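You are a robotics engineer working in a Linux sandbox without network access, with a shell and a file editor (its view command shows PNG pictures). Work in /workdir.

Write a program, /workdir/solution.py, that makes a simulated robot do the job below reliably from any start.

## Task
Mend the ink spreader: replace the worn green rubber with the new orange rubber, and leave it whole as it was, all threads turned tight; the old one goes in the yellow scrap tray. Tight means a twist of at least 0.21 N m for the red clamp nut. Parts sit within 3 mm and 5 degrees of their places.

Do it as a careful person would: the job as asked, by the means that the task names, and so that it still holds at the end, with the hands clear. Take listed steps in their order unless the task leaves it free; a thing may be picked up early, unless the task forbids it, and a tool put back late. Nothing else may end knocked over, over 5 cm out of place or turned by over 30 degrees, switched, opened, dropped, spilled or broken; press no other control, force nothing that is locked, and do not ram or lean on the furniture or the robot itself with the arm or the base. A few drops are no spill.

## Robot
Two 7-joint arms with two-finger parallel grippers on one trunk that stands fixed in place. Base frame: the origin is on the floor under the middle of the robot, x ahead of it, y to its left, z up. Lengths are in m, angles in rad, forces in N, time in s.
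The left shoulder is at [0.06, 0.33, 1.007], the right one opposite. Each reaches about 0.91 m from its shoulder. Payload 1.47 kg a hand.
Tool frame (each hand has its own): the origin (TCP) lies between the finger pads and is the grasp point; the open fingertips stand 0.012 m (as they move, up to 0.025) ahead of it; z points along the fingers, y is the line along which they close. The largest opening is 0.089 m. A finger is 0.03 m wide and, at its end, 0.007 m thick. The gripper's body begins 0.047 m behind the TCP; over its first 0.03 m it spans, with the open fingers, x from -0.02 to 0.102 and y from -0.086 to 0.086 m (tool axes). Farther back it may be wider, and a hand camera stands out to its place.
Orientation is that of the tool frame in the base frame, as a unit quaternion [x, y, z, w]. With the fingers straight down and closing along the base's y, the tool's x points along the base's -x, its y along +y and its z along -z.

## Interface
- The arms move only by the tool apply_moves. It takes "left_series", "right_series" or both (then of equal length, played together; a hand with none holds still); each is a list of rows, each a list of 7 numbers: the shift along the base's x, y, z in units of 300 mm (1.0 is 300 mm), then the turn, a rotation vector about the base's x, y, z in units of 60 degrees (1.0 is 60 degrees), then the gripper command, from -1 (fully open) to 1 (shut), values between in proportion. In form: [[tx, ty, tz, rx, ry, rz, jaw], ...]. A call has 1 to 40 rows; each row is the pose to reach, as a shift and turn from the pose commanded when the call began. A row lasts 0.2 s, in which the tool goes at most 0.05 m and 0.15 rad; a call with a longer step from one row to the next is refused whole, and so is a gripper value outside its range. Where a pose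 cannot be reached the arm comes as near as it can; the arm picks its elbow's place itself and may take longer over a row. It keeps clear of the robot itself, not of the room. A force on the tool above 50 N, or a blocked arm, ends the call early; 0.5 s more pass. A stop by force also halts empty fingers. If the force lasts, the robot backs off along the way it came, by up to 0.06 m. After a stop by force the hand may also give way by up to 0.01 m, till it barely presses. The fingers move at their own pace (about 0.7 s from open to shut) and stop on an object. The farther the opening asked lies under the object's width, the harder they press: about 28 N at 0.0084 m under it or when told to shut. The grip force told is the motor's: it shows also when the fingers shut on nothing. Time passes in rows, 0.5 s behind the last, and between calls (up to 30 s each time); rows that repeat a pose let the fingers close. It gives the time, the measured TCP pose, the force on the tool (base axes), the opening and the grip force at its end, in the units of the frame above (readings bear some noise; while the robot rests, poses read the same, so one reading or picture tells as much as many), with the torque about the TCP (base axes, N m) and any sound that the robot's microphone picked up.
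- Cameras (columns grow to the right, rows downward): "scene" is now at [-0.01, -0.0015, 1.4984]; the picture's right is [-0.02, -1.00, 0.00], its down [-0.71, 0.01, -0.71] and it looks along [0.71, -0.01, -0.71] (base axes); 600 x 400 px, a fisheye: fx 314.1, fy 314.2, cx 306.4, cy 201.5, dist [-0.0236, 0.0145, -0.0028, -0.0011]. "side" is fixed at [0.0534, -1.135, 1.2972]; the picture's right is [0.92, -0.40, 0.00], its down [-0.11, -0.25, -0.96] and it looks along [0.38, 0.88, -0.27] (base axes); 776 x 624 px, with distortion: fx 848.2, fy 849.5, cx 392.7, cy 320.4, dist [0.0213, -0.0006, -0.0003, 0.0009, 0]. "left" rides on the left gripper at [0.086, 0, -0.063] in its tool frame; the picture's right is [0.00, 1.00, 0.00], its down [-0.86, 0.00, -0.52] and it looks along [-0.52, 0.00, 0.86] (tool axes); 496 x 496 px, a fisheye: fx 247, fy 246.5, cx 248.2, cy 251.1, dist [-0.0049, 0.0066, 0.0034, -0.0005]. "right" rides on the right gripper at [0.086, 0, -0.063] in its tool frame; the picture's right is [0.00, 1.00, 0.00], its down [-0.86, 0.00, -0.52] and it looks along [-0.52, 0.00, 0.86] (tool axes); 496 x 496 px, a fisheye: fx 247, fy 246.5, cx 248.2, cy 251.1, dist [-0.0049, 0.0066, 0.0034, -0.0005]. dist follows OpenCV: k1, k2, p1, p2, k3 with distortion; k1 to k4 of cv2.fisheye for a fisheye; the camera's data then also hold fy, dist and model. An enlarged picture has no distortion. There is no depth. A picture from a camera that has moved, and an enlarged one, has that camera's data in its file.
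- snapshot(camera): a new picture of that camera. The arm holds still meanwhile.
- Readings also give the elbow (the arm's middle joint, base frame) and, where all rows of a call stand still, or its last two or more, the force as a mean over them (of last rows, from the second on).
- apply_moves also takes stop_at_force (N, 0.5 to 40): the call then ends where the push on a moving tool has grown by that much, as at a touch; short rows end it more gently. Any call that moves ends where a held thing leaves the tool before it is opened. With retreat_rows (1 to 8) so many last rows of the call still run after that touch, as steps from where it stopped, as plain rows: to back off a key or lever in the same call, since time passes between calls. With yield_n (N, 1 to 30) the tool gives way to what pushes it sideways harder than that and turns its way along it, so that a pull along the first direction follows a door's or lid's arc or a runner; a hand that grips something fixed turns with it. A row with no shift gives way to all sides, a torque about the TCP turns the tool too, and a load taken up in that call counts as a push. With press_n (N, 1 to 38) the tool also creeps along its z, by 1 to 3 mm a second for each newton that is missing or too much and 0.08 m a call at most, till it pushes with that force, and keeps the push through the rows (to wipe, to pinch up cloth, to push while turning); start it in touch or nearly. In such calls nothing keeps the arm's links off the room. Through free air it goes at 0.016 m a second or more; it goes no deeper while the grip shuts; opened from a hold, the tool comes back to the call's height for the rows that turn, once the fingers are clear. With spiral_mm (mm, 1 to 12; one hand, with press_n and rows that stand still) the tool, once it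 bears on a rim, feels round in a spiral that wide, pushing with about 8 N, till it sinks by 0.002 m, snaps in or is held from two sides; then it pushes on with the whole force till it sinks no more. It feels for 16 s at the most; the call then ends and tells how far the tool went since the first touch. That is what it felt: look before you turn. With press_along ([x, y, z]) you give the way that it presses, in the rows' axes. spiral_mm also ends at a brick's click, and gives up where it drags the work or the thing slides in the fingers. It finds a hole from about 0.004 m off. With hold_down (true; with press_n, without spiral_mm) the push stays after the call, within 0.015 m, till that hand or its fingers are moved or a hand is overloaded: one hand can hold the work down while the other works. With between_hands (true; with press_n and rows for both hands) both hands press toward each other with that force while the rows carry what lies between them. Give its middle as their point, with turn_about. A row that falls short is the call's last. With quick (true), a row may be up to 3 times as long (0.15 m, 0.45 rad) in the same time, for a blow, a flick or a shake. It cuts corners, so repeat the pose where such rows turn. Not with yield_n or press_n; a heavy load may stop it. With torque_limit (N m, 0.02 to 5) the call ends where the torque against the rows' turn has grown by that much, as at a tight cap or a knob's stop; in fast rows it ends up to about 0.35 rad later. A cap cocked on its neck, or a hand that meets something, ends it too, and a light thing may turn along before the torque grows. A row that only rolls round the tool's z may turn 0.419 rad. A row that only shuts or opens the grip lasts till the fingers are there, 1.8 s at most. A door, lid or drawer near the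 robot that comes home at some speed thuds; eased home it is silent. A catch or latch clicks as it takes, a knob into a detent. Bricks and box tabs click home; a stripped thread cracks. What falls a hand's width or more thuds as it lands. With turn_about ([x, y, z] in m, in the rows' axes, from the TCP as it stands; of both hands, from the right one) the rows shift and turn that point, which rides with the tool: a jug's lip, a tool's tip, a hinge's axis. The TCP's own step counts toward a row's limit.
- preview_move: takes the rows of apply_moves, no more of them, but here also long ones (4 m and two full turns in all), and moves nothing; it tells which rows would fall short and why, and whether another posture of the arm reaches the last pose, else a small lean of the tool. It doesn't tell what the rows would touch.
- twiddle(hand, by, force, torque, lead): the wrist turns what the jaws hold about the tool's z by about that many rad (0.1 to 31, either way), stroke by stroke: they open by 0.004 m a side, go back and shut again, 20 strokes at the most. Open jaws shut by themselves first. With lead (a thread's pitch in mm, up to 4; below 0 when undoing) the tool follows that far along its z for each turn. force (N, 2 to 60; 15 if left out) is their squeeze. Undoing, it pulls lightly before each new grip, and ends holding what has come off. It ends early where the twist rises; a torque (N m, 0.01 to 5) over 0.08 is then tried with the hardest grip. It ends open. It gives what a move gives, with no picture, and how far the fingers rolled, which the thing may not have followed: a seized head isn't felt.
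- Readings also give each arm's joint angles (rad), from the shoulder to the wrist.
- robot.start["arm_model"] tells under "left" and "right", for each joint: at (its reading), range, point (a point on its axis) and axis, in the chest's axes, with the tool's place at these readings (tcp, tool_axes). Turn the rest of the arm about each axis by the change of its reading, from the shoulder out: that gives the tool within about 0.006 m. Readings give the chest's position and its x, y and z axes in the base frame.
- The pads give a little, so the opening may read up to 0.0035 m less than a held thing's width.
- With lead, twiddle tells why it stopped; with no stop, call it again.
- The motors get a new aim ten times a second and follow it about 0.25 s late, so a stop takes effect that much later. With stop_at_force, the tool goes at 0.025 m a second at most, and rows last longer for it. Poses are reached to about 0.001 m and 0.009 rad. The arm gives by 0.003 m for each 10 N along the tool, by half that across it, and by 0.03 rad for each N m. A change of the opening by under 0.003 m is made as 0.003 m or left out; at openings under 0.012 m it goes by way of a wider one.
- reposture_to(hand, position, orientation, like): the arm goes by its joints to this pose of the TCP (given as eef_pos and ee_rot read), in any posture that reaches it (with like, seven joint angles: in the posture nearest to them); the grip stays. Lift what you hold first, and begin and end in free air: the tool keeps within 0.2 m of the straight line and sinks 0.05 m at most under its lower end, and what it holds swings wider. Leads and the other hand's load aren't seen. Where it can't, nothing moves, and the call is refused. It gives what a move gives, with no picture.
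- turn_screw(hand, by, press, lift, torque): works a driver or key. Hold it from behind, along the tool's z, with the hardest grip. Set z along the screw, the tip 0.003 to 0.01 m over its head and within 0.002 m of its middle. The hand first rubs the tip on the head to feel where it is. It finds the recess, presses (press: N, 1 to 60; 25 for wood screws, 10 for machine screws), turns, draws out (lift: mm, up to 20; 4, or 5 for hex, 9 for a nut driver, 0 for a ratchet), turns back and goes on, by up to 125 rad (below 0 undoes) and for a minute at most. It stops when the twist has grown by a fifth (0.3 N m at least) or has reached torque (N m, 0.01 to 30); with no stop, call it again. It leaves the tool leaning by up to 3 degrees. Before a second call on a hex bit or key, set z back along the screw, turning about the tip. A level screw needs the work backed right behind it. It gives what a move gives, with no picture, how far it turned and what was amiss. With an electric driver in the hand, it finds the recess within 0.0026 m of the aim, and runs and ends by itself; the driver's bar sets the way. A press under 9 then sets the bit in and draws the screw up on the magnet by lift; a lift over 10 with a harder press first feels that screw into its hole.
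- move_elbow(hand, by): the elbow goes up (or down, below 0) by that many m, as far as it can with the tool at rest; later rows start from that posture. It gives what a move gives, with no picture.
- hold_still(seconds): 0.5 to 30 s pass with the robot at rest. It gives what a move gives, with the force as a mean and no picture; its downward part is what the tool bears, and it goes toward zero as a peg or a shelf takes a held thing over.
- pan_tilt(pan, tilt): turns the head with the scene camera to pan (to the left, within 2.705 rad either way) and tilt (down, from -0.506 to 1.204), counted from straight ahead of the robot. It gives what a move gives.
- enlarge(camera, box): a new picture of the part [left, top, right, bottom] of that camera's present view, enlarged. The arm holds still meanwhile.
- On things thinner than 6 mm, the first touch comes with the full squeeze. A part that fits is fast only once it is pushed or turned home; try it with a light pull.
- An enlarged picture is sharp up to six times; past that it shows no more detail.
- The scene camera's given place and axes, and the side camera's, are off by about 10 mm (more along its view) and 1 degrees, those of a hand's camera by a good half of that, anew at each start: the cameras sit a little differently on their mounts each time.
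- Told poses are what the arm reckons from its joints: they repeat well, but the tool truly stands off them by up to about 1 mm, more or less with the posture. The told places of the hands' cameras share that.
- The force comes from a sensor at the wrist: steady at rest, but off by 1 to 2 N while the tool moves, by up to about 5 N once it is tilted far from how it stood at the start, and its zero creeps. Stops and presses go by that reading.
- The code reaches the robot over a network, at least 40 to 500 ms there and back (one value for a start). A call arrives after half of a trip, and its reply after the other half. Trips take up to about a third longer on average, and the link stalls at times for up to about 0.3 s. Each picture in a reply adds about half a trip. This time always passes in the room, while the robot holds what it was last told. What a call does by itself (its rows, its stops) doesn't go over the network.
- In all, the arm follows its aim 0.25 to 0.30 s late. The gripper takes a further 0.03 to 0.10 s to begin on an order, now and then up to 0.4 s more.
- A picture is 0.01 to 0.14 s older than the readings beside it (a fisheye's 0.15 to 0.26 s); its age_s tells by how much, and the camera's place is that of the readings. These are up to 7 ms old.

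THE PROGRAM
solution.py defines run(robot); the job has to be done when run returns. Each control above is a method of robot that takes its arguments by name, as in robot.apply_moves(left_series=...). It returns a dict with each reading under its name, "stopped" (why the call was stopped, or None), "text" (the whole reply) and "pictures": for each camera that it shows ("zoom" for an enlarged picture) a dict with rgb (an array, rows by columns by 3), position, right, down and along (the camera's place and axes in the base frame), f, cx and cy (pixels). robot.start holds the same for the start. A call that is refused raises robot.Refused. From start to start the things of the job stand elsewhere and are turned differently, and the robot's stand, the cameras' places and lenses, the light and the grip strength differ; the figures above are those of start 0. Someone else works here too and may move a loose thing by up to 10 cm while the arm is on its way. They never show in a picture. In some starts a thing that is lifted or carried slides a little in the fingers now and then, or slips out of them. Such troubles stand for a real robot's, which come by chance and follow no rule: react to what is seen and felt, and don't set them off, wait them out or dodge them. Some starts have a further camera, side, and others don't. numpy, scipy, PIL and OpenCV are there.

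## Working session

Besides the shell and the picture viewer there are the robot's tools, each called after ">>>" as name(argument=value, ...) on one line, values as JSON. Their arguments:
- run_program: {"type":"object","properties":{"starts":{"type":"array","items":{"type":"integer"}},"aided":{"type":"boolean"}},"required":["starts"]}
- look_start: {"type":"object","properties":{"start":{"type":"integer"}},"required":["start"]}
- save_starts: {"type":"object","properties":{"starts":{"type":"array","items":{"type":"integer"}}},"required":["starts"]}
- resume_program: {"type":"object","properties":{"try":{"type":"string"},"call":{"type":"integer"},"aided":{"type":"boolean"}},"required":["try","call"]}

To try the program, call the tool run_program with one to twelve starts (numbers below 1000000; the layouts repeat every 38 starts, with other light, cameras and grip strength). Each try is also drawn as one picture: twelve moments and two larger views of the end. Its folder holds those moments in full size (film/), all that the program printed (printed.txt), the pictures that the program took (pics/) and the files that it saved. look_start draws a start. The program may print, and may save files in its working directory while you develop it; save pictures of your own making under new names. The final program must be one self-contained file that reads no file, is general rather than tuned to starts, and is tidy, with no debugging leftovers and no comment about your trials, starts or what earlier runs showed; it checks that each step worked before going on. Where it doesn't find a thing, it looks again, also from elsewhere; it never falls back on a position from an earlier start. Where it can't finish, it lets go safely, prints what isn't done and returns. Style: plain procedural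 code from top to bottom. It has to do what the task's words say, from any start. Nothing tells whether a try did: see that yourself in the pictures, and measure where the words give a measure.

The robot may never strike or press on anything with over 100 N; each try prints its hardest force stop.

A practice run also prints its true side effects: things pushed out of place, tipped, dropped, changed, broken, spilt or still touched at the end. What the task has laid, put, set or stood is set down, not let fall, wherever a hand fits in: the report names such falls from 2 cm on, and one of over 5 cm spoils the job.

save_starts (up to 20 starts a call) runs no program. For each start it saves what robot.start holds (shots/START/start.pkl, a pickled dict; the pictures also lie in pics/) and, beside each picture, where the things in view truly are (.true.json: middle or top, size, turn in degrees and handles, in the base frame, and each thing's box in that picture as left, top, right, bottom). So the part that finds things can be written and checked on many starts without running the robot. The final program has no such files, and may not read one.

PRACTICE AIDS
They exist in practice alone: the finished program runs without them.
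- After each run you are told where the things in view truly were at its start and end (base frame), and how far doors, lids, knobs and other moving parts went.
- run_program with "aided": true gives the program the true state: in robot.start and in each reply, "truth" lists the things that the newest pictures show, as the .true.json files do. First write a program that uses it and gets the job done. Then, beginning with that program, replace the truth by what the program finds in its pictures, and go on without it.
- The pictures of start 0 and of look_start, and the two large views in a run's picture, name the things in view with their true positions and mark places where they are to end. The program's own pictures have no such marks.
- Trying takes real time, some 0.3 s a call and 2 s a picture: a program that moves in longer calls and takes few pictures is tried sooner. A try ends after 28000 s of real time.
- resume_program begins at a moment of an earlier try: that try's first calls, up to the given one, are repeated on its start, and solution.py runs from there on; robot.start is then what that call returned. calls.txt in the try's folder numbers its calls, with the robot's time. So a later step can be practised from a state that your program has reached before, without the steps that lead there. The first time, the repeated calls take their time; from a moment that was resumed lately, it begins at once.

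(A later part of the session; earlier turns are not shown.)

```bash
cd /workdir; cat src/c_strips.py
```

```text
# ---------------------------------------------------------------- bar and rubbers

def see_strip(view, strip, guess, half):
    """A strip's lie, looked for first where it should be and then all round; None if not seen."""
    near = guess[2] + np.radians(np.arange(-8, 9, 2))
    anyhow = np.radians(np.arange(-90, 90 if strip is BAR else 270, 2.5))
    searches = [(guess[3], 0.025, near), (guess[3], half, anyhow)]
    searches += [(BENCH + height + strip['thick'], half, anyhow) for height in (0.0, 0.015, 0.03)]
    best, best_share = None, 0.76
    for z, span, yaws in searches:
        rough, score = find_strip(view, strip, z, guess, span, yaws)
        if score < (0.69 if strip is BAR else 0.55):    # the bench has steel edges of its own
            continue
        lie, shares = fit_any_way(view, strip, rough)
        note('see', strip['name'], score, lie, shares)
        if np.nansum(shares[:4]) > 2.1 and np.nansum(shares[4:]) > 0.5 and np.nanmean(shares[:4]) > best_share:
            best, best_share = lie, np.nanmean(shares[:4])
        if best_share > 0.88:
            break
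    return best


def see_on_edge(view, strip, holder):
    """The lie of a strip that has landed on its edge beside the studs; None if there is none."""
    shape = on_edge(strip)
    yaws = holder[2] + np.radians(np.arange(-10, 11, 2))
    rough, score = find_strip(view, shape, strip['seat'] + shape['thick'], holder, 0.04, yaws)
    lie, shares = fit_strip(view, shape, rough)
    note('on edge', score, lie, shares)
    if score > 0.6 and shares[:2].min() > 0.6:
        return lie
    return rough if score > 0.72 and strip is not BAR else None


def draw_aside(hand, job, point):
    """Press the shut fingertips on a point of a strip and draw it away from the studs. One on edge falls over."""
    backward = spot([0, 0, job['holder'][2]], 0, 1)
    away = backward * np.sign((point - spot(job['holder'])) @ backward)
    travel(hand, point + UP * 0.045, facing(hand, job['holder']), 0.0)
    if not lift_to(hand, tool_height(hand, point[2] - 0.016, 0.0), step=0.003, guard=2.5):
        play(hand, [row(away * 0.002 * k, np.zeros(3), 0.0) for k in range(1, 17)], press_n=4)
        take_present_pose(hand)
    release(hand)


def locate_strip(hand, job, strip):
    """Hover over a strip and measure its lie."""
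    name = strip['name']
    for _ in range(5):
        guess = job[name]
        travel(hand, spot(guess, hand['side'] * 0.04, 0, guess[3] + 0.105), facing(hand, guess), 0.065)
        view = look(hand)
        lie = see_strip(view, strip, guess, 0.15)
        if lie is not None:
            job[name] = lie
            if gap(lie, guess) < 0.015 and abs(wrap(lie[2] - guess[2])) < 0.15:
                return lie.copy()
            continue
        upright = see_on_edge(view, strip, job['holder'])
        if upright is None:
            job[name] = survey(hand, lambda view: see_strip(view, strip, guess, 0.3), name)
        else:
            draw_aside(hand, job, on_strip(upright))
    raise Failed('%s cannot be measured' % name)


def tool_frame(hand):
    return reading(hand, 'eef_pos'), Rotation.from_quat(reading(hand, 'ee_rot'))


def remember_grip(hand, lie):
    """Keep where the holes of the held strip are in the tool's frame."""
    place, turn = tool_frame(hand)
    hand['load']['holes'] = turn.inv().apply(on_strip(lie, np.array([-STUD, STUD])) - place)


def held_lie(hand):
    place, turn = tool_frame(hand)
    right, left = place + turn.apply(hand['load']['holes'])
    return np.r_[pose_between(right, left), (right[2] + left[2]) / 2, (left[2] - right[2]) / (2 * STUD), 0.0]


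def tool_pose_for(hand, pose, underside):
    """The tool's position, yaw and pitch that put the held strip level at a pose and a height."""
    right, left = hand['load']['holes']
    pitch = np.arctan((left - right)[2] / (left - right)[0])
    line = orientation(0.0, pitch).apply(left - right)
    yaw = facing(hand, pose)
    yaw += wrap(pose[2] + np.pi / 2 - np.arctan2(line[1], line[0]) - yaw)
    middle = spot(pose, 0, 0, underside + hand['load']['strip']['thick'])
    return middle - orientation(yaw, pitch).apply((right + left) / 2), yaw, pitch


def grip_shift(hand):
    """How the held strip is seen to lie against what is remembered; None if it is not seen to sit square.

    The shift is: to the left, to the back, the yaw, the height at the grip, and the two slopes.
    """
    strip, lie = hand['load']['strip'], held_lie(hand)
    squash = (strip['back'] - strip['front'] - reading(hand, 'width')) / 2
    squeezed = dict(strip, front=strip['front'] + squash, back=strip['back'] - squash)
    seen, shares = fit_strip(look(hand), squeezed, lie, 0.01)
    shift = seen - lie
    shift[:2] = Rotation.from_euler('z', -lie[2]).apply([*shift[:2], 0])[1::-1]
    shift[3] += shift[4] * hand['load']['left']
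    note('grip', shift * 1000, shares)
    return shift if shares[:2].min() > 0.3 and np.nansum(shares[2:]) > 0.7 else None


def check_grip(hand):
    """Look at the held strip and take in how it has slid. Lengthwise and in height only clear slides count."""
    shift, load = grip_shift(hand), hand['load']
    if shift is None:
        raise Failed('%s does not sit square in the fingers' % load['name'])
    shift -= load['bias']
    shift *= abs(shift) > [0.002, 0.0, 0.0, 0.002, 0.012, 0.0]
    shift[3] -= shift[4] * load['left']
    lie = held_lie(hand)
    remember_grip(hand, np.r_[spot(lie, *shift[:2])[:2], lie[2:] + shift[2:]])


def grip_strip(hand, job, strip):
    """Find a strip and grip it at the first place where the fingers get round it. Returns its lie."""
    name, width = strip['name'], strip['back'] - strip['front']
    middle = strip['front'] + width / 2
    for left in hand['side'] * np.array([GRIP, *SPARE_GRIPS]):
        lie = locate_strip(hand, job, strip)
        lower_edge = abs(np.sin(lie[5])) * (width / 2 - 0.008)
        tips = on_strip(lie, left, middle) + UP * (0.0012 - strip['thick'] - lower_edge)
        if abs(left) != GRIP and beyond_reach(hand, tips, width) > 0:
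            continue
        need_in_reach(hand, tips, width, name)
        try:
            take_hold(hand, tips, facing(hand, lie), width, name)
        except Failed:
            note('blocked', name, left)
            release(hand)
            continue
        take_as_load(hand, name, width, strip=strip, left=left)
        remember_grip(hand, lie)
        return lie
    draw_aside(hand, job, on_strip(locate_strip(hand, job, strip), 0, middle))
    raise Failed('the fingers did not get round %s' % name)


def work_down(hand):
    """Press the gripped strip lightly down the studs and let go, swaying it so that it cannot hang on them."""
    sway = [spot([0, 0, hand['yaw']], 0.002 * np.sin(phase), 0.0012 * np.sin(phase / 3))
            for phase in np.arange(1, 37) * np.pi / 3]
    hand['load'] = None
    play(hand, [row(shift, np.zeros(3), 0.0) for shift in sway], press_n=3)
    take_present_pose(hand)
    release(hand)


def take_strip(hand, job, strip, rest_pose, floor):
    """Grip a strip and lift it to carrying height. After a trouble it is laid at rest_pose, on that floor."""
    lie = grip_strip(hand, job, strip)
    load, start = hand['load'], hand['pos'][2]
    first_shift, most = grip_shift(hand), np.array([0.0013, 0.0, 0.0, 0.001, 0.006, 0.0])
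    load['bias'] = 0.0 if first_shift is None else np.clip(first_shift, -most, most)
    corners = on_strip(lie, np.array([-HALF_LENGTH, HALF_LENGTH]), np.array([[strip['front']], [strip['back']]]))
    for height in (0.007, max(CARRY - corners[..., 2].min() + strip['thick'], 0.01)):
        lift_to(hand, start + height, step=0.004)
        if pull(hand) > 3.2:
            work_down(hand)
            raise Failed('%s jams on the studs' % strip['name'])
    load['rest'] = tool_pose_for(hand, rest_pose, floor)
    if abs(lie[5]) > ASKEW:
        raise Failed('%s lay askew' % strip['name'])
    check_grip(hand)
    carry_strip(hand, lie)


def carry_strip(hand, pose):
    """Carry the held strip level to above a pose."""
    pos, yaw, pitch = tool_pose_for(hand, pose, CARRY)
    if not move(hand, pos, yaw, pitch, step=0.03, pause=2):
        raise Failed('the %s hand cannot get to its place' % hand['name'])


def move_strip(hand, job, strip, pose, floor):
    """Take a strip off the holder, carry it to a pose and set it down on the surface at that height."""
    take_strip(hand, job, strip, pose, floor)
    carry_strip(hand, pose)
    check_grip(hand)
    carry_strip(hand, pose)
    above = lower_to_touch(hand, tool_pose_for(hand, pose, floor)[0][2])
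    job[strip['name']] = held_lie(hand)
    release(hand)
    if abs(above) > 0.004:
        raise Failed('%s came to rest on something else' % strip['name'])


def see_stud(hand, view, guess):
    """A stud's tip, from an enlarged picture of where it should be."""
    corner = np.round(project(view, at_height(guess, STUD_TOP - 0.002))) - 45
    corner = np.clip(corner, 0, np.array(view['rgb'].shape[1::-1]) - 90)
    tip, score = stud_tip(look(hand, [int(v) for v in (*corner, *(corner + 90))]), guess, 0.005)
    note('stud', (tip - at_height(guess, STUD_TOP)) * 1000, score)
    if score < 0.33:
        raise Failed('a stud is not to be seen')
    return tip


def locate_studs(hand, holder):
    """With a strip in the hand, go alongside the holder and measure both studs. Returns its pose."""
    side, strip = hand['side'], hand['load']['strip']
    aside = 0.05 if gap(spot(holder, 0, 0.05), hand['shoulder']) < reach_limit(CARRY + 0.03) else -0.05
    tips = {}
    for end, along in ((side, GRIP), (-side, GRIP - 0.05)):
        beside = spot(holder, side * along - hand['load']['left'], aside - (strip['front'] + strip['back']) / 2)
        carry_strip(hand, [*beside[:2], holder[2]])
        tips[end] = see_stud(hand, look(hand), spot(holder, end * STUD))
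    note('studs apart', gap(tips[1], tips[-1]))
    if abs(gap(tips[1], tips[-1]) - 2 * STUD) > 0.0015:
        raise Failed('the studs cannot be measured')
    return pose_between(tips[-1], tips[1])


def slips_over_studs(hand):
    """From just above the studs, lower the held strip a little way: whether both holes take them."""
    free_force, free_torque = rest(hand)
    for depth, most in ((0.004, 4.5), (0.002, 3.0), (0.002, 1.8)):
        lift_to(hand, hand['pos'][2] - depth, step=0.002)
        force, torque = rest(hand)
        note('push', force - free_force, np.linalg.norm(torque - free_torque))
        if force - free_force > most or np.linalg.norm(torque - free_torque) > 0.25:
            return False
    return True


def lay_on_studs(hand, job):
    """Put the held strip over the studs and down on what lies uppermost on the holder."""
    name = hand['load']['name']
    for left, back in AIMS:
        job['holder'] = locate_studs(hand, job['holder'])
        aim = [*spot(job['holder'], left, back)[:2], job['holder'][2]]
        carry_strip(hand, aim)
        check_grip(hand)
        settle(hand, *tool_pose_for(hand, aim, STUD_TOP + 0.002))
        if slips_over_studs(hand):
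            job[name] = held_lie(hand)
            work_down(hand)
            return
        lift_to(hand, tool_pose_for(hand, aim, CARRY)[0][2], step=0.004)
    raise Failed('%s does not go over the studs' % name)


def is_seated(hand, job, strip):
    """Whether a strip lies flat in its place on the holder. One that hangs on the studs is worked down."""
    holder, z = job['holder'], strip['seat'] + strip['thick']
    for last in (False, False, True):
        travel(hand, spot(holder, hand['side'] * 0.04, 0, z + 0.105), facing(hand, holder), 0.065)
        view = look(hand)
        rough, score = find_strip(view, strip, z, holder, 0.02, holder[2] + np.radians(np.arange(-4, 5, 2)))
        lie, shares = fit_any_way(view, strip, rough)
        note('laid', (lie - level(holder, z)) * 1000, score, shares)
        if score < 0.55 or gap(lie, holder) > 0.012 or abs(lie[2] - holder[2]) > 0.06:
            return False
        if shares[[0, 2, 3]].min() > 0.4 and abs(lie[3] - z) < 0.0025 and abs(lie[4:]).max() < 0.02:
            return True
        if not last:
            grip = spot(holder, hand['side'] * GRIP, (strip['front'] + strip['back']) / 2, strip['seat'] + 0.004)
            take_hold(hand, grip, facing(hand, holder), strip['back'] - strip['front'], strip['name'])
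            move(hand, pitch=-0.03)
            work_down(hand)
    return False


def on_handle(job):
    """The pose and the floor's height for the clamp bar while it waits on the handle."""
    return np.r_[spot(job['holder'], 0, PARK_BACK)[:2], job['holder'][2]], HANDLE_TOP


def take_bar_off(hand, job):
    """Lift the clamp bar off the studs and lay it on the handle."""
    job.setdefault(BAR['name'], level(locate_holder(hand, job), BAR_TOP))
    job['top'] = OLD
    move_strip(hand, job, BAR, *on_handle(job))


def locate_tray(hand, job):
    """Hover over the scrap tray and measure its pose."""
    for _ in range(5):
        guess = job['tray'] if 'tray' in job else survey(hand, see_tray, 'the scrap tray')
        travel(hand, spot(guess, hand['side'] * 0.04, 0, BENCH + 0.19), facing(hand, guess), 0.065)
        tray = see_tray(look(hand))
        job['tray'] = survey(hand, see_tray, 'the scrap tray') if tray is None else tray
        if tray is not None and gap(tray, guess) < 0.03:
            return tray
    raise Failed('the scrap tray cannot be measured')


def lies_in_tray(hand, job):
    """Look whether the worn rubber lies on the tray's floor, all of it inside the rim."""
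    lie, tray = locate_strip(hand, job, OLD), locate_tray(hand, job)
    corners = spot(lie, np.array([-HALF_LENGTH, HALF_LENGTH]), np.array([[OLD['front']], [OLD['back']]]))
    within = Rotation.from_euler('z', -tray[2]).apply(corners.reshape(4, 3) - at_height(tray, 0))
    note('in tray', abs(within).max(0), lie)
    return (abs(within) < [0.065, 0.14, 1]).all() and lie[3] < TRAY_RIM - 0.005


def scrap_old_rubber(hand, job):
    """Lift the worn rubber off the studs and lay it in the tray."""
    job.setdefault(OLD['name'], level(job['holder'], RUBBER_TOP))
    tray = locate_tray(hand, job)
    if gap(job[OLD['name']], tray) > 0.1 or not lies_in_tray(hand, job):
        yaw = tray[2] + np.pi * round((job[OLD['name']][2] - tray[2]) / np.pi)
        move_strip(hand, job, OLD, [*spot([*tray[:2], yaw], 0, 0.009)[:2], yaw], TRAY_FLOOR)
        if not lies_in_tray(hand, job):
            raise Failed('the worn rubber does not lie in the tray')
    job['top'] = PLATE


def put_strip_on(hand, job, strip):
    """Fetch the new rubber or the bar and lay it over the studs."""
    name = strip['name']
    if name not in job:
        stand_by(hand['other'])
        job[name] = survey(hand, see_stock, name)
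        job['stock'] = (job[name][:3].copy(), STOCK_TOP - RUBBER_THICK)
    if gap(job[name], job['holder']) > 0.04:
        locate_holder(hand, job)
    if gap(job[name], job['holder']) > 0.012 or not is_seated(hand, job, strip):
        take_strip(hand, job, strip, *(job['stock'] if strip is NEW else on_handle(job)))
        lay_on_studs(hand, job)
        if not is_seated(hand, job, strip):
            raise Failed('%s does not lie in its place' % name)
    job['top'] = strip
```

```bash
cd /workdir; cat src/d_nuts.py src/e_main.py src/dev_head.py src/fuzz.py
```

```text
# ---------------------------------------------------------------- nuts

def roll(hand, angle, advance=0.0, pace=0.41):
    """Turn the tool about its own axis, rising by advance for each rad. Returns how far it turned."""
    count = max(1, int(np.ceil(abs(angle) / pace)))
    rows = [row(UP * advance * angle * k / count, UP * angle * k / count, hand['width']) for k in range(1, count + 1)]
    start, wrist = hand['yaw'], reading(hand, 'joint angles')[6]
    if play(hand, rows):
        hand['yaw'] += hand['side'] * (reading(hand, 'joint angles')[6] - wrist)
        take_present_pose(hand)
    else:
        hand['pos'] = hand['pos'] + UP * advance * angle
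        hand['yaw'] += angle
        hand['rot'] = orientation(hand['yaw'])
    return hand['yaw'] - start


def grip_again(hand, yaw):
    """Let go of the nut, turn the wrist to a yaw and grip again. Returns the torque read while open."""
    set_jaws(hand, NUT_WIDTH + 0.011)
    roll(hand, yaw - hand['yaw'])
    torque = reading(hand, 'torque')[2]
    set_jaws(hand, 0.0)
    if not holds(hand, NUT_WIDTH):
        raise Failed('%s is not between the fingers' % hand['nut'])
    return torque


def long_stroke(hand, sense):
    """Turn the free-running nut through the wrist's whole range: up with sense 1, down with -1."""
    grip_again(hand, hand['yaw'] - hand['side'] * reading(hand, 'joint angles')[6] - sense * STROKE / 2)
    return roll(hand, sense * STROKE, LEAD) * LEAD


def nut_place(hand, job):
    """Where the middle of the upper face of the hand's nut should be."""
    if hand['undone'] is None:
        return job[hand['nut']]
    return spot(job['holder'], hand['side'] * STUD, 0, NUT_TOP + hand['undone'])


def see_nut(view, guess, half, other):
    """The nut nearest to a guess, leaving out the other one; None if not seen."""
    for z in (guess[2], BENCH + NUT_THICK, NUT_TOP):
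        sight = view['place'] + (other - view['place']) * (z - view['place'][2]) / (other[2] - view['place'][2])
        nuts = [nut for nut in find_nuts(view, z, guess, half) if gap(nut, sight) > 0.02]
        if nuts:
            return min(nuts, key=lambda nut: gap(nut, guess))
    return None


def locate_nut(hand, job, yaw):
    """Measure the middle of the upper face of the hand's nut, from straight above and then aslant."""
    guess, other = nut_place(hand, job), nut_place(hand['other'], job)
    for _ in range(5):
        rays = []
        for behind in (0.06, 0.0):
            travel(hand, spot([*guess[:2], yaw], 0, behind, max(guess[2] + 0.06, BENCH + 0.075)), yaw, NUT_WIDTH + 0.014)
            view = look(hand)
            nut = see_nut(view, guess, 0.13, other)
            if nut is None or gap(nut, guess) > (0.008 if behind else 0.03):
                break
            rays.append((view['place'], (nut - view['place']) / np.linalg.norm(nut - view['place'])))
        else:
            sideways = [np.eye(3) - np.outer(ray, ray) for _, ray in rays]
            nut = np.linalg.solve(sum(sideways), sum(s @ place for s, (place, _) in zip(sideways, rays)))
            note('nut', (nut - guess) * 1000)
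            return nut
        if hand['undone'] is not None:
            raise Failed('%s is not seen on its stud' % hand['nut'])
        guess = survey(hand, lambda view: see_nut(view, guess, 0.25, other), hand['nut']) if nut is None else nut
    raise Failed('%s cannot be measured' % hand['nut'])


def grip_nut(hand, nut, yaw):
    take_hold(hand, nut + UP * (NUT_GRIP - NUT_THICK), yaw, NUT_WIDTH, hand['nut'])


def nut_height(hand, underside):
    """The TCP height that puts the held nut's underside at a height."""
    return tool_height(hand, underside + NUT_GRIP, NUT_WIDTH)


def comes_free(hand):
    """Pull lightly at the gripped nut: whether it lifts. If it does not, the hand goes back."""
    z = hand['pos'][2]
    lift_to(hand, z + 0.004, step=0.002)
    force = pull(hand)
    note('pull', force)
    if force > 1.3:
        lift_to(hand, z, step=0.002)
    return force <= 1.3


def lift_nut(hand, job):
    """Lift the gripped nut to carrying height. Its place of rest is on the bench beside the handle."""
    take_as_load(hand, hand['nut'], NUT_WIDTH)
    park = spot(job['holder'], hand['side'] * PARK_LEFT, PARK_BACK, nut_height(hand, BENCH))
    hand['load']['rest'] = (park, facing(hand, job['holder']), 0.0)
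    lift_to(hand, max(nut_height(hand, CARRY), hand['pos'][2]), step=0.005)


def pick_up_nut(hand, job):
    """Find the hand's loose nut and lift it. If it proves to be on the thread, it stays there."""
    yaw = facing(hand, job['holder'])
    nut = locate_nut(hand, job, yaw)
    if abs(nut[2] - BENCH - NUT_THICK) < 0.003:
        nut[2] = BENCH + NUT_THICK
    job[hand['nut']] = nut
    need_in_reach(hand, nut + UP * (NUT_GRIP - NUT_THICK), NUT_WIDTH, hand['nut'])
    for turn in (0.0, 1.57, 0.79, 2.36):
        try:
            grip_nut(hand, nut, yaw + hand['side'] * turn)
            break
        except Failed:
            release(hand)
    else:
        raise Failed('%s cannot be gripped' % hand['nut'])
    if gap(nut, spot(job['holder'], hand['side'] * STUD)) < 0.005 and not comes_free(hand):
        hand['undone'] = nut[2] - NUT_TOP
    else:
        lift_nut(hand, job)


def hold_nut(hand, job, arrive, grip):
    """Grip the hand's nut on its stud, coming in at one yaw and shutting at another (from the holder's)."""
    nut = locate_nut(hand, job, job['holder'][2] + hand['side'] * arrive)
    grip_nut(hand, at_height(nut, NUT_TOP + hand['undone']), job['holder'][2] + hand['side'] * grip)


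def loosen_nuts(left, job):
    """Give each nut its first turn while the other hand keeps the spreader from turning along."""
    right = left['other']
    locate_holder(right, job)
    hold_nut(right, job, OUTER, OUTER)
    hold_nut(left, job, INNER, INNER)
    for hand in (left, right):
        hand['undone'] += roll(hand, OUTER - INNER, LEAD, pace=0.15) * LEAD
        note('loosened', reading(hand, 'torque'))
    release(right)
    stand_by(right)
    release(left)


def take_nut_off(hand, job):
    """Undo the hand's nut until it lifts off, and set it down beside the handle."""
    locate_holder(hand, job)
    if hand['undone'] is None:
        pick_up_nut(hand, job)
    else:
        hold_nut(hand, job, np.pi / 2, np.pi / 2)
    while hand['undone'] is not None:
        if hand['undone'] > THREAD + 0.005:
            raise Failed('%s does not come off' % hand['nut'])
        hand['undone'] += long_stroke(hand, 1)
        if hand['undone'] > THREAD and comes_free(hand):
            job[hand['nut']], hand['undone'] = nut_place(hand, job), None
            lift_nut(hand, job)
    park, yaw, _ = hand['load']['rest']
    roll(hand, yaw - hand['yaw'])
    travel(hand, at_height(park, hand['pos'][2]), yaw)
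    above = lower_to_touch(hand, park[2])
    job[hand['nut']] = at_height(park, BENCH + NUT_THICK)
    release(hand)
    if above > 0.006:
        raise Failed('%s came to rest on something else' % hand['nut'])


def set_nut_on(hand, job):
    """Bring the held nut to its stud and lower it over the tip, onto the start of the thread."""
    side, holder = hand['side'], job['holder']
    yaw = facing(hand, holder)
    for outward, back in AIMS:
        travel(hand, spot(holder, side * (STUD + 0.035), 0, nut_height(hand, CARRY)), yaw)
        view = look(hand)
        tip = see_stud(hand, view, spot(holder, side * STUD))
        tool = reading(hand, 'eef_pos')
        middle, score = nut_face(view, at_height(tool, tool[2] - nut_height(hand, -NUT_THICK)), 0.005)
        note('nut in hand', (middle - tool) * 1000, score)
        if score < 0.4 or gap(middle, tool) > 0.003:
            raise Failed('%s does not sit in the middle of the fingers' % hand['nut'])
        aim = tip - (middle - tool) + spot([0, 0, holder[2]], side * outward, back)
        travel(hand, at_height(aim, hand['pos'][2]), yaw)
        settle(hand, at_height(aim, nut_height(hand, STUD_TOP + 0.002)), yaw)
        seat = nut_height(hand, BAR_TOP + THREAD)
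        for _ in range(2):
            if hand['pos'][2] > seat + 0.0015:
                lift_to(hand, seat - 0.003, step=0.002, guard=3)
        note('nut on', reading(hand, 'eef_pos')[2] - seat, reading(hand, 'wrist_force'))
        if hand['pos'][2] < seat + 0.002:
            job[hand['nut']], hand['load'] = at_height(tip, NUT_TOP + THREAD), None
            return
        if hand['pos'][2] > nut_height(hand, STUD_TOP + 0.0015):
            raise Failed('%s has slid down in the fingers' % hand['nut'])
        lift_to(hand, nut_height(hand, CARRY), step=0.004)
    raise Failed('%s does not go over its stud' % hand['nut'])


def put_nut_on(hand, job):
    """Start the hand's nut on its thread and run it down to about a turn short of its seat."""
    locate_holder(hand, job)
    if hand['undone'] is None:
        pick_up_nut(hand, job)
    if hand['load']:
        set_nut_on(hand, job)
        undone = THREAD + long_stroke(hand, -1) + long_stroke(hand, -1)
        if comes_free(hand):
            lift_to(hand, hand['pos'][2] - 0.004, step=0.002, guard=3)
            raise Failed('the thread has not taken %s' % hand['nut'])
        hand['undone'] = undone
        while hand['undone'] > STROKE * LEAD + 0.0008:
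            hand['undone'] += long_stroke(hand, -1)
    release(hand)


def tighten(hand, job):
    """Turn the gripped nut on until it resists with the twist asked for.

    Near its seat the hand goes in small steps, and the twist is the mean reading of the last three.
    """
    end, start = sorted(job['holder'][2] + hand['side'] * np.array([INNER, OUTER]))
    twists = []
    while hand['undone'] > -0.002:
        unloaded, readings = grip_again(hand, start), [0.0, 0.0]
        while hand['yaw'] > end + 0.05:
            angle = min(max(hand['undone'] / LEAD - 0.6, 0.1), hand['yaw'] - end)
            hand['undone'] += roll(hand, -angle, LEAD, pace=0.15) * LEAD
            readings.append(reading(hand, 'torque')[2] - unloaded)
            twists.append(np.mean(readings[-3:]))
            note('twist', readings[-1], hand['undone'] / LEAD)
            if twists[-1] >= TIGHT or max(twists[:-8], default=0) >= TIGHT_ENOUGH:
                print('%s resists with %.2f N m.' % (hand['nut'].capitalize(), max(twists)))
                return
    raise Failed('%s does not get tight' % hand['nut'])


def tighten_nuts(left, job):
    """Tighten each nut while the other hand holds the spreader by the other, then try the first again."""
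    right = left['other']
    locate_holder(right, job)
    hold_nut(right, job, OUTER, OUTER)
    hold_nut(left, job, INNER, OUTER)
    for hand in (left, right, left):
        tighten(hand, job)
        grip_again(hand, job['holder'][2] + hand['side'] * OUTER)
    release(left)
    stand_by(left)
    release(right)
    for hand in (right, left):
        holder = locate_holder(hand, job)
        hand['undone'] = max(locate_nut(hand, job, facing(hand, holder))[2] - NUT_TOP, 0.0)
        if hand['undone'] > 0.003:
            raise Failed('%s is not down on the bar' % hand['nut'])


# ---------------------------------------------------------------- the job

def slide_back(hand, job):
    holder = locate_holder(hand, job)
    if gap(holder, job['home']) > 0.012 or abs(holder[2] - job['home'][2]) > 0.12:
        slide_spreader(hand, job, job['home'])


def check_whole(hand, job):
    """See that both nuts sit on the bar, with the new rubber showing in front of it."""
    holder = locate_holder(hand, job)
    view = look(hand)
    by_nuts = find_whole_spreader(view, holder, 0.12)
    lip = spot(holder, np.linspace(-0.08, 0.08, 40)[:, None], np.linspace(-0.029, -0.02, 5), RUBBER_TOP)
    note('whole', by_nuts, holder, colour_match(colours(view, lip), 'orange').mean())
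    if by_nuts is None or gap(by_nuts, holder) > 0.004 or colour_match(colours(view, lip), 'orange').mean() < 0.5:
        raise Failed('the spreader does not look whole')


def attempt(step, hand, job, *more):
    """Do a step; after a trouble let go, look again and start it anew. Returns whether it got done."""
    for again in range(10):
        try:
            if again:
                stand_by(hand)
            step(hand, job, *more)
            return True
        except (Failed, hand['robot'].Refused) as trouble:
            print('Trouble: %s.' % trouble)
            let_go(hand, job)
            let_go(hand['other'], job)
    return False


def run(robot):
    left, right = new_hand(robot, 'left'), new_hand(robot, 'right')
    left['other'], right['other'] = right, left
    job = {'top': BAR}
    if not any(attempt(find_spreader, hand, job) for hand in (right, left)):
        print('Nothing is done: the spreader was not found.')
        return
    near = nearer_hand((left, right), job['holder'])
    steps = [('calibrate the first camera', calibrate, near),
             ('bring the spreader within reach', draw_near, near),
             ('feel its height with the first hand', feel_height, near),
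             ('calibrate the second camera', calibrate, near['other']),
             ('feel its height with the second hand', feel_height, near['other']),
             ('loosen the nuts', loosen_nuts, left),
             ('take the left nut off', take_nut_off, left),
             ('take the right nut off', take_nut_off, right),
             ('take the clamp bar off', take_bar_off, right),
             ('put the worn rubber in the scrap tray', scrap_old_rubber, right),
             ('put the new rubber on', put_strip_on, left, NEW),
             ('put the clamp bar on', put_strip_on, left, BAR),
             ('put the left nut on', put_nut_on, left),
             ('put the right nut on', put_nut_on, right),
             ('tighten the nuts', tighten_nuts, left),
             ('slide the spreader back', slide_back, near),
             ('see that the spreader is whole', check_whole, near)]
    for done, (what, step, hand, *more) in enumerate(steps):
        note('STEP', what, _N[0], save_state(done, left, right, job))
        if not attempt(step, hand, job, *more):
            print('Not done: %s.' % '; '.join(later[0] for later in steps[done:]))
            break
    else:
        print('The spreader is mended.')
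    for hand in (left, right):
        attempt(lambda hand, job: stand_by(hand), hand, job)
# ---- development wrapper
import time as _time, pickle as _pickle, builtins as _b, traceback as _tb
_LOG = open('log.txt', 'w'); _VIEWS = []; _N = [0]; _LAST = {}
def note(*a):
    _LOG.write('## ' + ' '.join(np.array2string(x, precision=4, suppress_small=True) if isinstance(x, np.ndarray) else (f'{x:.4f}' if isinstance(x, float) else str(x)) for x in a) + '\n'); _LOG.flush()
def print(*a):
    _b.print(*a); note('PRINT', *a)
_NAMES = {'spreader holder':'holder','new orange rubber':'new','clamp bar':'bar','red clamp nut':'nut','worn green rubber':'old','yellow scrap tray':'tray','rubber stock board':'board'}
class _Proxy:
    def __init__(s, r): s._r = r; s.start = r.start; s.Refused = r.Refused; s.truth = r.start.get('truth'); s.clock = 0
    def __getattr__(s, name):
        def call(**kw):
            import sys
            who = []; f = sys._getframe(1)
            while f and len(who) < 7:
                who.append(f.f_code.co_name); f = f.f_back
            who = '<'.join([w for w in who if w not in ('play','move','run','_run','lift_to','<module>','_run_code','attempt','_run_module_as_main')][:3])
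            r = getattr(s._r, name)(**kw); _N[0] += 1
            hs = [h for h in ('left','right') if h+'_series' in kw or kw.get('hand') == h] or ([_LAST['h']] if name == 'hold_still' and 'h' in _LAST else [])
            line = f"{_N[0]} {name[:5]} {who}"
            s.clock = r.get('clock', s.clock)
            for h in hs:
                if h+'_eef_pos' not in r: continue
                _LAST['h'] = h
                m = Rotation.from_quat(r[h+'_ee_rot']).as_matrix()
                line += f" {h[0]} t={r['clock']} p={r[h+'_eef_pos']} yaw={np.degrees(np.arctan2(-m[1,0],-m[0,0])):.1f} pit={np.degrees(m[2,0]):.1f} F={r[h+'_wrist_force']} T={r[h+'_torque']} w={r[h+'_width']} g={r[h+'_grasp_force']} q={np.round(r[h+'_joint angles'],1).tolist()}"
            ex = [l[:200] for l in r['text'].split('\n') if not l.startswith(('clock','left_','right_','chest','head','left joints','right joints','taken')) and 'has an f' not in l]
            if ex: line += ' !! ' + ' | '.join(ex)
            if r.get('pictures'): line += f' pic{len(_VIEWS)}'
            _LOG.write(line + '\n')
            if r.get('truth') and r.get('pictures'):
                s.truth = r['truth']
                t = [f"{_NAMES[t['name']]} {t['centre']} {t['yaw']:.0f}/{t['tilt']}" for t in r['truth'] if t['name'] in _NAMES]
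                new = [x for x in t if x not in _LAST.setdefault('t', set())]; _LAST['t'] |= set(t)
                if new: _LOG.write('      truth: ' + '; '.join(new) + '\n')
            _LOG.flush()
            if r.get('pictures'): _VIEWS.append({'who': who, 'call': _N[0], 'truth': r.get('truth')})
            return r
        return call
_look = look
def look(hand, box=None):
    v = _look(hand, box)
    _VIEWS[-1].update({k: x for k, x in v.items() if k not in ('rgb', 'told')}, hand=hand['name'])
    return v
def _wrap_run(fn):
    def _run(robot):
        t0 = _time.time()
        try: fn(_Proxy(robot))
        except Exception: note(_tb.format_exc()); raise
        finally:
            _pickle.dump(_VIEWS, open('views.pkl', 'wb')); note('real', _time.time() - t0)
    return _run

def save_state(k, left, right, job):
    strip = lambda h: {a: b for a, b in h.items() if a not in ('robot', 'other')}
    _pickle.dump((k, strip(left), strip(right), job), open('state%02d.pkl' % k, 'wb')); return left['robot'].clock

# ---- practice only: let things fall early in a carry
_play = play
_F = {}
def play(hand, rows, **options):
    if 'rng' not in _F:
        _F['rng'] = np.random.default_rng(int(abs(sum(hand['robot'].start['left_eef_pos'])) * 1e4) + FUZZ_SEED); _F['seen'] = set()
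    rng = _F['rng']; way = np.linalg.norm(rows[-1][:3]) * 0.3; load = hand['load']
    if load and 'fuzz' not in load:
        key = (load['name'], hand['name'], _F.get('phase'))
        load['fuzz'] = rng.uniform(*FUZZ_D) if key not in _F['seen'] and rng.random() < FUZZ_W.get(load['name'], 0) else 9
        _F['seen'].add(key)
    if load and hand['width'] == 0 and not options.get('stop_at_force'):
        if way > load['fuzz']:
            share = load['fuzz'] / way; load['fuzz'] = 9
            end = np.array(rows[-1][:6]) * share; n = max(2, len(rows))
            first = [[*map(float, end * k / n), 1.0] for k in range(1, n + 1)]
            opened = [*map(float, end), 1 - 2 * (hand['load']['width'] + 0.008) / FULL_OPEN]
            note('FUZZ drop', hand['load']['name'], share)
            return _play(hand, first + [opened] * 3 + [[*map(float, end), 1.0]])
        load['fuzz'] -= way
    return _play(hand, rows, **options)
_put_nut_on = put_nut_on
class _End(Exception): pass
def put_nut_on(hand, job):
    if FUZZ_STOP: raise _End()
    _F['phase'] = 1
    _put_nut_on(hand, job)
_attempt = attempt
def attempt(*a):
    try: return _attempt(*a)
    except _End: return False
```

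```bash
cd /workdir; ls runs | tail -30; cat lg.sh; cat lv.py; cat S.py; cat t34.py; for r in runs/024_*; do echo $r; grep '## grip' $r/log.txt | cut -c1-120; done | head -120
```

```text
026_start811
027_start801
028_start802
029_start802
030_start803
031_start805
032_start812
032_start813
032_start814
032_start815
032_start816
032_start817
032_start818
032_start819
032_start820
032_start821
032_start822
032_start823
033_start816
033_start819
033_start822
033_start824
033_start825
033_start826
033_start827
033_start828
033_start829
033_start830
033_start831
033_start832
#!/bin/bash
# lg.sh run from to : compact log
awk -v a=$2 -v b=$3 '/^[0-9]/{n=$1} n>=a && n<=b' runs/$1/log.txt | sed 's/apply //; s/look<look<//; s/ g=[0-9.]*//; s/: the force on the tool changed.*//' | cut -c1-${4:-190}
import pickle, glob, os, numpy as np, cv2
from PIL import Image, ImageDraw
def load(run):
    vs = pickle.load(open(f'runs/{run}/views.pkl','rb'))
    fs = sorted([f for f in glob.glob(f'runs/{run}/pics/*.png') if not os.path.basename(f).startswith('000_')], key=lambda f:int(os.path.basename(f).split('_')[0]))
    fs = fs[len(fs)-len(vs):] if len(fs) > len(vs) else fs
    assert len(fs)==len(vs), (len(fs), len(vs))
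    for v,f in zip(vs,fs):
        v['file']=f; 
        if run.startswith('009') and v.get('dist') is not None: pass
        v['rgb']=np.asarray(Image.open(f).convert('RGB'),np.float32)
    return vs
def tp(v,name,off=0.0):
    t=[t for t in (v.get('truth') or []) if t['name']==name]
    if not t: return None
    t=t[0]; y=np.radians(t['yaw']+90)
    return np.array([t['centre'][0]+off*np.cos(y),t['centre'][1]+off*np.sin(y),y]), t['centre'][2]
def sheet(ims,cols,out):
    h=max(i.shape[0] for i in ims); w=max(i.shape[1] for i in ims)
    rows=(len(ims)+cols-1)//cols; W=np.zeros((rows*h,min(cols,len(ims))*w,3),np.uint8)
    for k,i in enumerate(ims): W[k//cols*h:k//cols*h+i.shape[0],k%cols*w:k%cols*w+i.shape[1]]=np.clip(i,0,255)
    Image.fromarray(W).save(out)
# load the sources as a module, with note printing
import numpy as np
QUIET=[False]
def note(*a):
    if not QUIET[0]: print('##',*[np.array2string(x,precision=4,suppress_small=True) if isinstance(x,np.ndarray) else (f'{x:.4f}' if isinstance(x,float) else str(x)) for x in a])
for _f in 'a_base a_edges b_prep c_strips d_nuts e_main'.split():
    exec(compile(open(f'/workdir/src/{_f}.py').read(),f'src/{_f}.py','exec'))
# collect hover views of strips with truth
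from lv import *
import re
out=[]
N={'old':'worn green rubber','new':'new orange rubber','bar':'clamp bar'}
for f in sorted(glob.glob('runs/0[23][0-9]_*/views.pkl')):
    run=f.split('/')[1]
    if run<'024': continue
    try: vs=load(run)
    except Exception as e: print(run,e); continue
    L=open(f'runs/{run}/log.txt').read().split('\n'); step=''; stepof={}; 
    for l in L:
        if l.startswith('## STEP'): step=l
        m=re.search(r' pic(\d+)$',l)
        if m: stepof[int(m.group(1))]=step
    seen={}; holder=None; last={}
    for i,v in enumerate(vs):
        for t in v.get('truth') or []: last[t['name']]=t
        if 'locate_strip' not in v['who'] or 'survey' in v['who'] or 'place' not in v: continue
        s=stepof.get(i,''); k='old' if 'worn' in s else 'new' if 'new rubber' in s else 'bar' if 'bar' in s else None
        if k is None or N[k] not in last or 'spreader holder' not in last: continue
        t=last[N[k]]; key=(k,tuple(np.round(t['centre'],2)),round(t['tilt']/5))
        seen[key]=seen.get(key,0)+1
        if seen[key]>2: continue
        h=last['spreader holder']; y=np.radians(h['yaw']+90)
        holder=np.array([h['centre'][0]-0.036*np.cos(y),h['centre'][1]-0.036*np.sin(y),y])
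        w={a:b for a,b in v.items() if a not in('rgb','truth')}
        out.append(dict(run=run,i=i,k=k,t=t,holder=holder,view=w))
pickle.dump(out,open('hover.pkl','wb'))
import collections
print(collections.Counter((o['k'],min(o['t']['tilt'],180-o['t']['tilt'])//10*10) for o in out))
runs/024_start761
## grip [ 2.2147 -0.7217  3.4383  1.9733 -3.6392] [0.7778 0.6111    nan 1.        nan 0.7083]
## grip [ 1.3748 -0.6682  4.9332  0.8619 -7.5694] [0.7778 0.7361    nan 1.        nan 0.8333]
## grip [ 1.4146 -0.0253 -0.5857  0.8389 -9.6908] [0.7778 0.7639    nan 1.        nan 1.    ]
## grip [  0.9426   0.0474  -6.2093   1.2536 -10.6843] [0.6667 0.7083    nan 0.7778    nan 0.8333]
## grip [-0.8678 -0.2826 -4.5396 -0.5487 -5.1711] [0.5833 0.7361    nan 0.6111    nan 1.    ]
## grip [-0.8274  0.0606 -0.7798 -0.6359 -8.0077] [0.5556 0.7222    nan 0.9722    nan 0.9583]
## grip [-0.0516 -0.3927 -1.3024 -0.1168  2.5519] [0.7917 0.7222 1.        nan 0.9583    nan]
## grip [ 0.2466 -0.232  -0.8925 -0.3015  4.5371] [0.7917 0.7361 1.        nan 0.9583    nan]
## grip [ 0.1381 -0.3223  0.0933 -0.1531  2.6659] [0.7917 0.7361 0.9722    nan 1.        nan]
## grip [-0.9373 -0.118  -3.4554  0.1869  4.5573] [0.7778 0.7639 1.        nan 1.        nan]
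## grip [-0.9168 -0.0407 -2.2448  0.1046  3.0584] [0.75   0.7639 1.        nan 0.9583    nan]
## grip [-0.6515  0.0016  0.2916 -0.247  -5.7656] [0.7778 0.5278 1.        nan 0.875     nan]
runs/024_start771
## grip [ 3.0568  0.498   1.3581  1.6234 -6.318 ] [0.75   0.7361    nan 1.        nan 0.6667]
## grip [ 1.1121  0.4311  1.8036  0.4992 -1.0835] [0.7222 0.7361    nan 0.9722    nan 0.875 ]
## grip [ 1.4313 -0.1707  0.4306  0.8081 -4.8569] [0.7222 0.7361    nan 0.9444    nan 0.875 ]
## grip [ 1.7054  0.3299 -1.1592  0.7514 -3.7998] [0.5972 0.6667    nan 0.8056    nan 0.5833]
## grip [ 0.3599  0.149  -1.2794 -0.4754  3.8535] [0.5417 0.6944    nan 1.        nan 1.    ]
## grip [ 0.3424  0.1521 -1.8232 -1.211   1.1022] [0.5278 0.6806    nan 1.        nan 1.    ]
## grip [-0.866  -0.4978 -8.2593  0.7036 -1.1344] [0.7778 0.7083 0.9722    nan 0.9583    nan]
## grip [-0.25   -0.4803 -9.3057  0.323  -1.2013] [0.7917 0.7083 0.9722    nan 0.9583    nan]
## grip [-0.6116 -0.2236  0.9438  0.5382 -6.2083] [0.7917 0.7361 0.7778    nan 0.9167    nan]
## grip [-0.2876 -0.3408  0.1484  0.2074 -0.1304] [0.7778 0.7778 1.        nan 1.        nan]
## grip [-0.9081 -0.9348 -0.1028  0.4687  4.7648] [0.7778 0.7639 1.        nan 1.        nan]
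## grip [-1.9854  0.2436 -1.8435  1.0314  4.7426] [0.7778 0.75   0.9722    nan 1.        nan]
runs/024_start783
## grip [ 3.0665 -0.0135  1.4183  2.569  -8.1836] [0.7639 0.7361    nan 1.        nan 0.8333]
## grip [0.6583 0.118  1.4348 0.2681 3.4446] [0.7778 0.7778    nan 1.        nan 1.    ]
## grip [ 0.3586 -0.1011 -0.8998  0.0828  1.9422] [0.7778 0.7639    nan 1.        nan 1.    ]
## grip [ 0.8143  0.451  -0.5742  0.4988 -0.6319] [0.5833 0.6806    nan 0.6667    nan 0.625 ]
## grip [-0.5919  0.6547  0.5208 -0.5307  3.5254] [0.5833 0.7083    nan 0.9722    nan 0.9583]
## grip [-0.9964 -0.1692 -1.1551 -0.2381  1.0817] [0.5694 0.7639    nan 0.8889    nan 1.    ]
## grip [-0.5933  0.4241  0.0812  0.2457  2.5908] [0.7639 0.7083 1.        nan 1.        nan]
## grip [-0.2217  0.1897 -0.3291 -0.0259  1.4751] [0.7639 0.6806 0.9722    nan 0.9583    nan]
## grip [-0.6867 -0.3797 -0.7058 -0.5831 69.6353] [0.7778 0.7083 1.        nan 1.        nan]
## grip [-0.2015 -0.1081 -1.5694 -0.3915 -1.813 ] [0.7639 0.75   1.        nan 1.        nan]
## grip [-0.1929 -0.1739 -1.9022 -0.4814 -2.4   ] [0.6806 0.7083 1.        nan 0.875     nan]
## grip [-0.3775  0.0026 -0.4867  0.3352 -0.6607] [0.75   0.7083 1.        nan 0.8333    nan]
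runs/024_start785
## grip [ 3.0619 -0.264  -6.6806  2.9627  1.6368] [0.75   0.5972    nan 1.        nan 0.7083]
## grip [ 1.4144 -0.3759 -6.3944  0.9271  0.2211] [0.7639 0.7639    nan 1.        nan 0.875 ]
runs/024_start786
## grip [ 2.235   0.5262 -1.1117  1.6286 -7.2193] [0.7778 0.5278    nan 1.        nan 0.7083]
## grip [ 0.2224  0.3571 -1.5602  0.2853  1.5272] [0.7778 0.7361    nan 1.        nan 0.9167]
## grip [ 0.6173  0.1367  0.4703  0.7427 -6.9265] [0.7778 0.75      nan 0.8611    nan 0.9583]
## grip [ 1.0276  0.5044 -0.576   1.2922 -7.5304] [0.625  0.6667    nan 0.7222    nan 0.7917]
## grip [-0.0088  0.6376 -1.5744 -0.2049 -0.0269] [0.6528 0.7222    nan 1.        nan 1.    ]
## grip [-0.3955 -0.6395  1.419  -0.0121 -5.6189] [0.5972 0.6944    nan 0.8889    nan 1.    ]
## grip [-0.0563  0.18    1.0166 -0.7256 -2.8611] [0.7917 0.7361 0.7778    nan 1.        nan]
## grip [ 0.9935  0.2887  0.9642 -1.3892 -4.9509] [0.7917 0.6667 0.7778    nan 0.875     nan]
## grip [  0.6964  -0.43     0.1402  -1.6882 -11.8208] [0.7917 0.7083 0.7778    nan 1.        nan]
## grip [ 0.6479 -0.1648  7.9855 -0.3208  3.1977] [0.7917 0.7361 1.        nan 1.        nan]
## grip [-0.406  -0.3639  7.7601  0.6976  3.2089] [0.75   0.7083 0.9722    nan 0.875     nan]
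## grip [-0.5845 -0.0123  1.5471  0.571   6.6936] [0.75   0.7222 0.9722    nan 0.875     nan]
runs/024_start787
## grip [ 3.28   -0.1257 -0.2048  2.7104 -7.3369] [0.7917 0.7639    nan 1.        nan 0.75  ]
## grip [ 0.9047 -0.1376  0.9383  0.2611  2.6059] [0.8056 0.7778    nan 0.9722    nan 0.9583]
## grip [ 1.1935 -0.2064  0.1879 -0.1452 -0.093 ] [0.8056 0.8056    nan 0.9444    nan 1.    ]
## grip [ 1.8024  0.2868  2.1793  1.4034 -5.1286] [0.625  0.6944    nan 0.6944    nan 0.6667]
## grip [-0.088   0.1028  5.6424 -0.2683  2.4708] [0.625  0.7639    nan 1.        nan 1.    ]
## grip [-0.1393 -0.1787  0.9431 -0.422   0.516 ] [0.5694 0.7361    nan 0.9444    nan 1.    ]
## grip [ 0.3545 -0.4175 -2.6057  0.2481  2.3155] [0.7778 0.7222 1.        nan 1.        nan]
## grip [ 0.3048 -0.6026 -2.7836  0.7132  1.7693] [0.7778 0.6944 1.        nan 1.        nan]
## grip [ 0.1762 -0.1484 -0.3075  0.3806  2.0695] [0.7778 0.7361 1.        nan 1.        nan]
## grip [-0.0026 -1.5422 -8.6354  0.3294 -4.1741] [0.7639 0.7361 1.        nan 1.        nan]
## grip [ -0.4112  -1.9541 -11.1392   0.9984  -3.497 ] [0.7222 0.7361 1.        nan 1.        nan]
## grip [-0.4148  0.2496  0.6892  0.5961 -9.6811] [0.75   0.7083 1.        nan 0.7917    nan]
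runs/024_start788
## grip [ 4.0666 -0.1982 -2.9243  3.1621 -6.0721] [0.75   0.6528    nan 0.9167    nan 0.875 ]
## grip [ 0.2582 -0.4418 -2.2148  0.3095  1.4854] [0.7639 0.7222    nan 0.5       nan 0.9167]
## grip [ 0.1071 -0.0852 -0.0108  0.1045  0.5535] [0.7639 0.7222    nan 1.        nan 0.9167]
## grip [ 2.3802 -0.169  -0.9894  1.7182 -1.9374] [0.6111 0.6667    nan 0.8889    nan 0.75  ]
## grip [-0.2947 -0.3222  0.2241 -0.4426  9.684 ] [0.5833 0.6944    nan 0.5556    nan 1.    ]
## grip [ 0.5006  0.2507 -1.4647  0.6761  2.2363] [0.5139 0.6528    nan 0.9722    nan 1.    ]
## grip [ 0.4328 -0.4721  2.6171 -0.0528 -0.3821] [0.75   0.6667 1.        nan 1.        nan]
## grip [ 0.2172 -0.8994  2.279  -0.0083  0.7674] [0.75   0.7361 1.        nan 1.        nan]
## grip [-0.3078  0.5143  0.1586  0.1114 -1.1348] [0.75   0.6806 0.9722    nan 0.9583    nan]
## grip [-0.1448 -0.0703 -9.2509  0.2044 -6.5365] [0.75   0.6528 0.8611    nan 1.        nan]
## grip [-0.4013  0.3553 -7.8372  0.4114 -6.7522] [0.7222 0.5694 0.75      nan 1.        nan]
## grip [-1.0294  0.0991  0.669   0.9586 -1.5724] [0.7361 0.6389 0.8333    nan 1.        nan]
runs/024_start790
## grip [1.1066 0.0709 1.3042 0.4364 0.2681] [0.8056 0.7917    nan 1.        nan 0.7917]
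## grip [-0.0044  0.0845  1.2572 -0.5432  0.8715] [0.8194 0.8194    nan 1.        nan 0.9583]
## grip [-0.1599  0.1701  0.229  -0.5622  0.077 ] [0.8194 0.8194    nan 1.        nan 1.    ]
## grip [ 1.6531 -0.0231 -0.4613  1.1651  7.88  ] [0.6389 0.7361    nan 0.7778    nan 0.8333]
## grip [ 0.4951 -0.0381 -0.4231 -0.4659 11.3717] [0.6111 0.7917    nan 1.        nan 1.    ]
## grip [ 0.4254  0.0441 -0.3871 -0.7882  9.1446] [0.5972 0.7778    nan 0.9722    nan 0.875 ]
## grip [ 0.4506 -0.3732 -1.6828 -0.7868  2.2757] [0.8056 0.7361 0.75      nan 1.        nan]
## grip [-0.3228 -0.2304 -1.5037 -0.0648  0.6284] [0.8056 0.75   1.        nan 1.        nan]
## grip [-0.4746 -0.1617 -0.9823  0.1308  1.8126] [0.8056 0.7639 1.        nan 0.9583    nan]
## grip [-0.1897 -0.9143 -5.2451  0.3138  3.6419] [0.7917 0.7917 1.        nan 1.        nan]
## grip [-0.1687 -1.1841 -5.0801 -0.0619 -2.5359] [0.7917 0.7778 0.8889    nan 1.        nan]
## grip [-0.5944  0.1629 -1.797   0.6601  1.739 ] [0.7917 0.7222 1.        nan 1.        nan]
runs/024_start791
## grip [ 1.9823  0.5424  1.5367  0.6748 -5.2224] [0.7917 0.6667    nan 1.        nan 0.875 ]
## grip [ 0.9161  0.2834  1.8082 -0.0534 -0.3432] [0.8056 0.7778    nan 0.9444    nan 0.875 ]
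## grip [ 1.0065  0.2805  0.3507 -0.3705 -2.5766] [0.7639 0.7778    nan 1.        nan 0.875 ]
## grip [ 1.5137  0.2793 -2.8816  0.7184 -5.1595] [0.6111 0.7083    nan 0.9167    nan 0.75  ]
## grip [-0.7885  0.4708 -2.6944 -0.6589  0.0394] [0.6111 0.75      nan 0.8333    nan 1.    ]
## grip [ 2.0869 -0.035   1.268  -0.7764 -4.3847] [0.5833 0.7222    nan 1.        nan 0.9583]
## grip [ 0.8594 -0.5998  7.0407 -0.6031  3.1595] [0.8194 0.8056 1.        nan 1.        nan]
## grip [ 0.0026 -0.505   6.9047  0.3561  1.9122] [0.8194 0.7778 1.        nan 0.9583    nan]
## grip [-0.4108  0.0247 -1.0434 -0.1605  2.2869] [0.8194 0.7361 0.9722    nan 1.        nan]
## grip [-0.4904 -0.1852  0.9288  0.3125  4.5813] [0.8194 0.7917 1.        nan 1.        nan]
## grip [-0.5688 -0.0768  0.0079  0.3958  2.1613] [0.8056 0.7083 0.7222    nan 1.        nan]
## grip [-1.582   0.1773 -1.5976  1.0565  3.012 ] [0.8056 0.6944 0.9444    nan 0.9583    nan]
runs/024_start793
## grip [ 1.3389  0.0348  3.9611  0.9937 -7.2251] [0.7222 0.7222    nan 1.        nan 0.875 ]
## grip [ 1.3385 -0.0011  3.2415  1.1488 -6.3522] [0.7222 0.6528    nan 1.        nan 0.9583]
## grip [ 1.0438  0.0018  0.3234  0.428  -6.0492] [0.7222 0.6389    nan 0.8889    nan 1.    ]
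## grip [ 0.3756  0.1517  4.2027 -0.3651 -2.6956] [0.5278 0.6667    nan 0.6111    nan 0.5   ]
## grip [ 0.2154  0.2643  4.4887 -0.546  -2.4322] [0.5694 0.6667    nan 0.7222    nan 0.8333]
## grip [-0.2819 -0.3162  0.7087 -0.6784 -4.8333] [0.5556 0.6528    nan 0.8889    nan 0.875 ]
## grip [-0.2342 -0.0944  5.7363 -0.0653  2.3226] [0.75   0.6944 1.        nan 1.        nan]
## grip [-0.2674  0.0323  6.3969  0.234   3.0755] [0.75   0.7222 1.        nan 1.        nan]
## grip [-0.3941 -0.0924 -0.6018 -0.043   1.3716] [0.75   0.6944 1.        nan 1.        nan]
## grip [-0.5897  0.0308  7.4107  0.401   1.9213] [0.7361 0.7083 1.        nan 1.        nan]
## grip [-0.649   0.1364  7.9853  0.4792  0.513 ] [0.7361 0.6806 1.        nan 0.9583    nan]
## grip [-0.8573  0.4241  1.6721  0.8813 -0.7589] [0.7361 0.6667 1.        nan 0.8333    nan]
```

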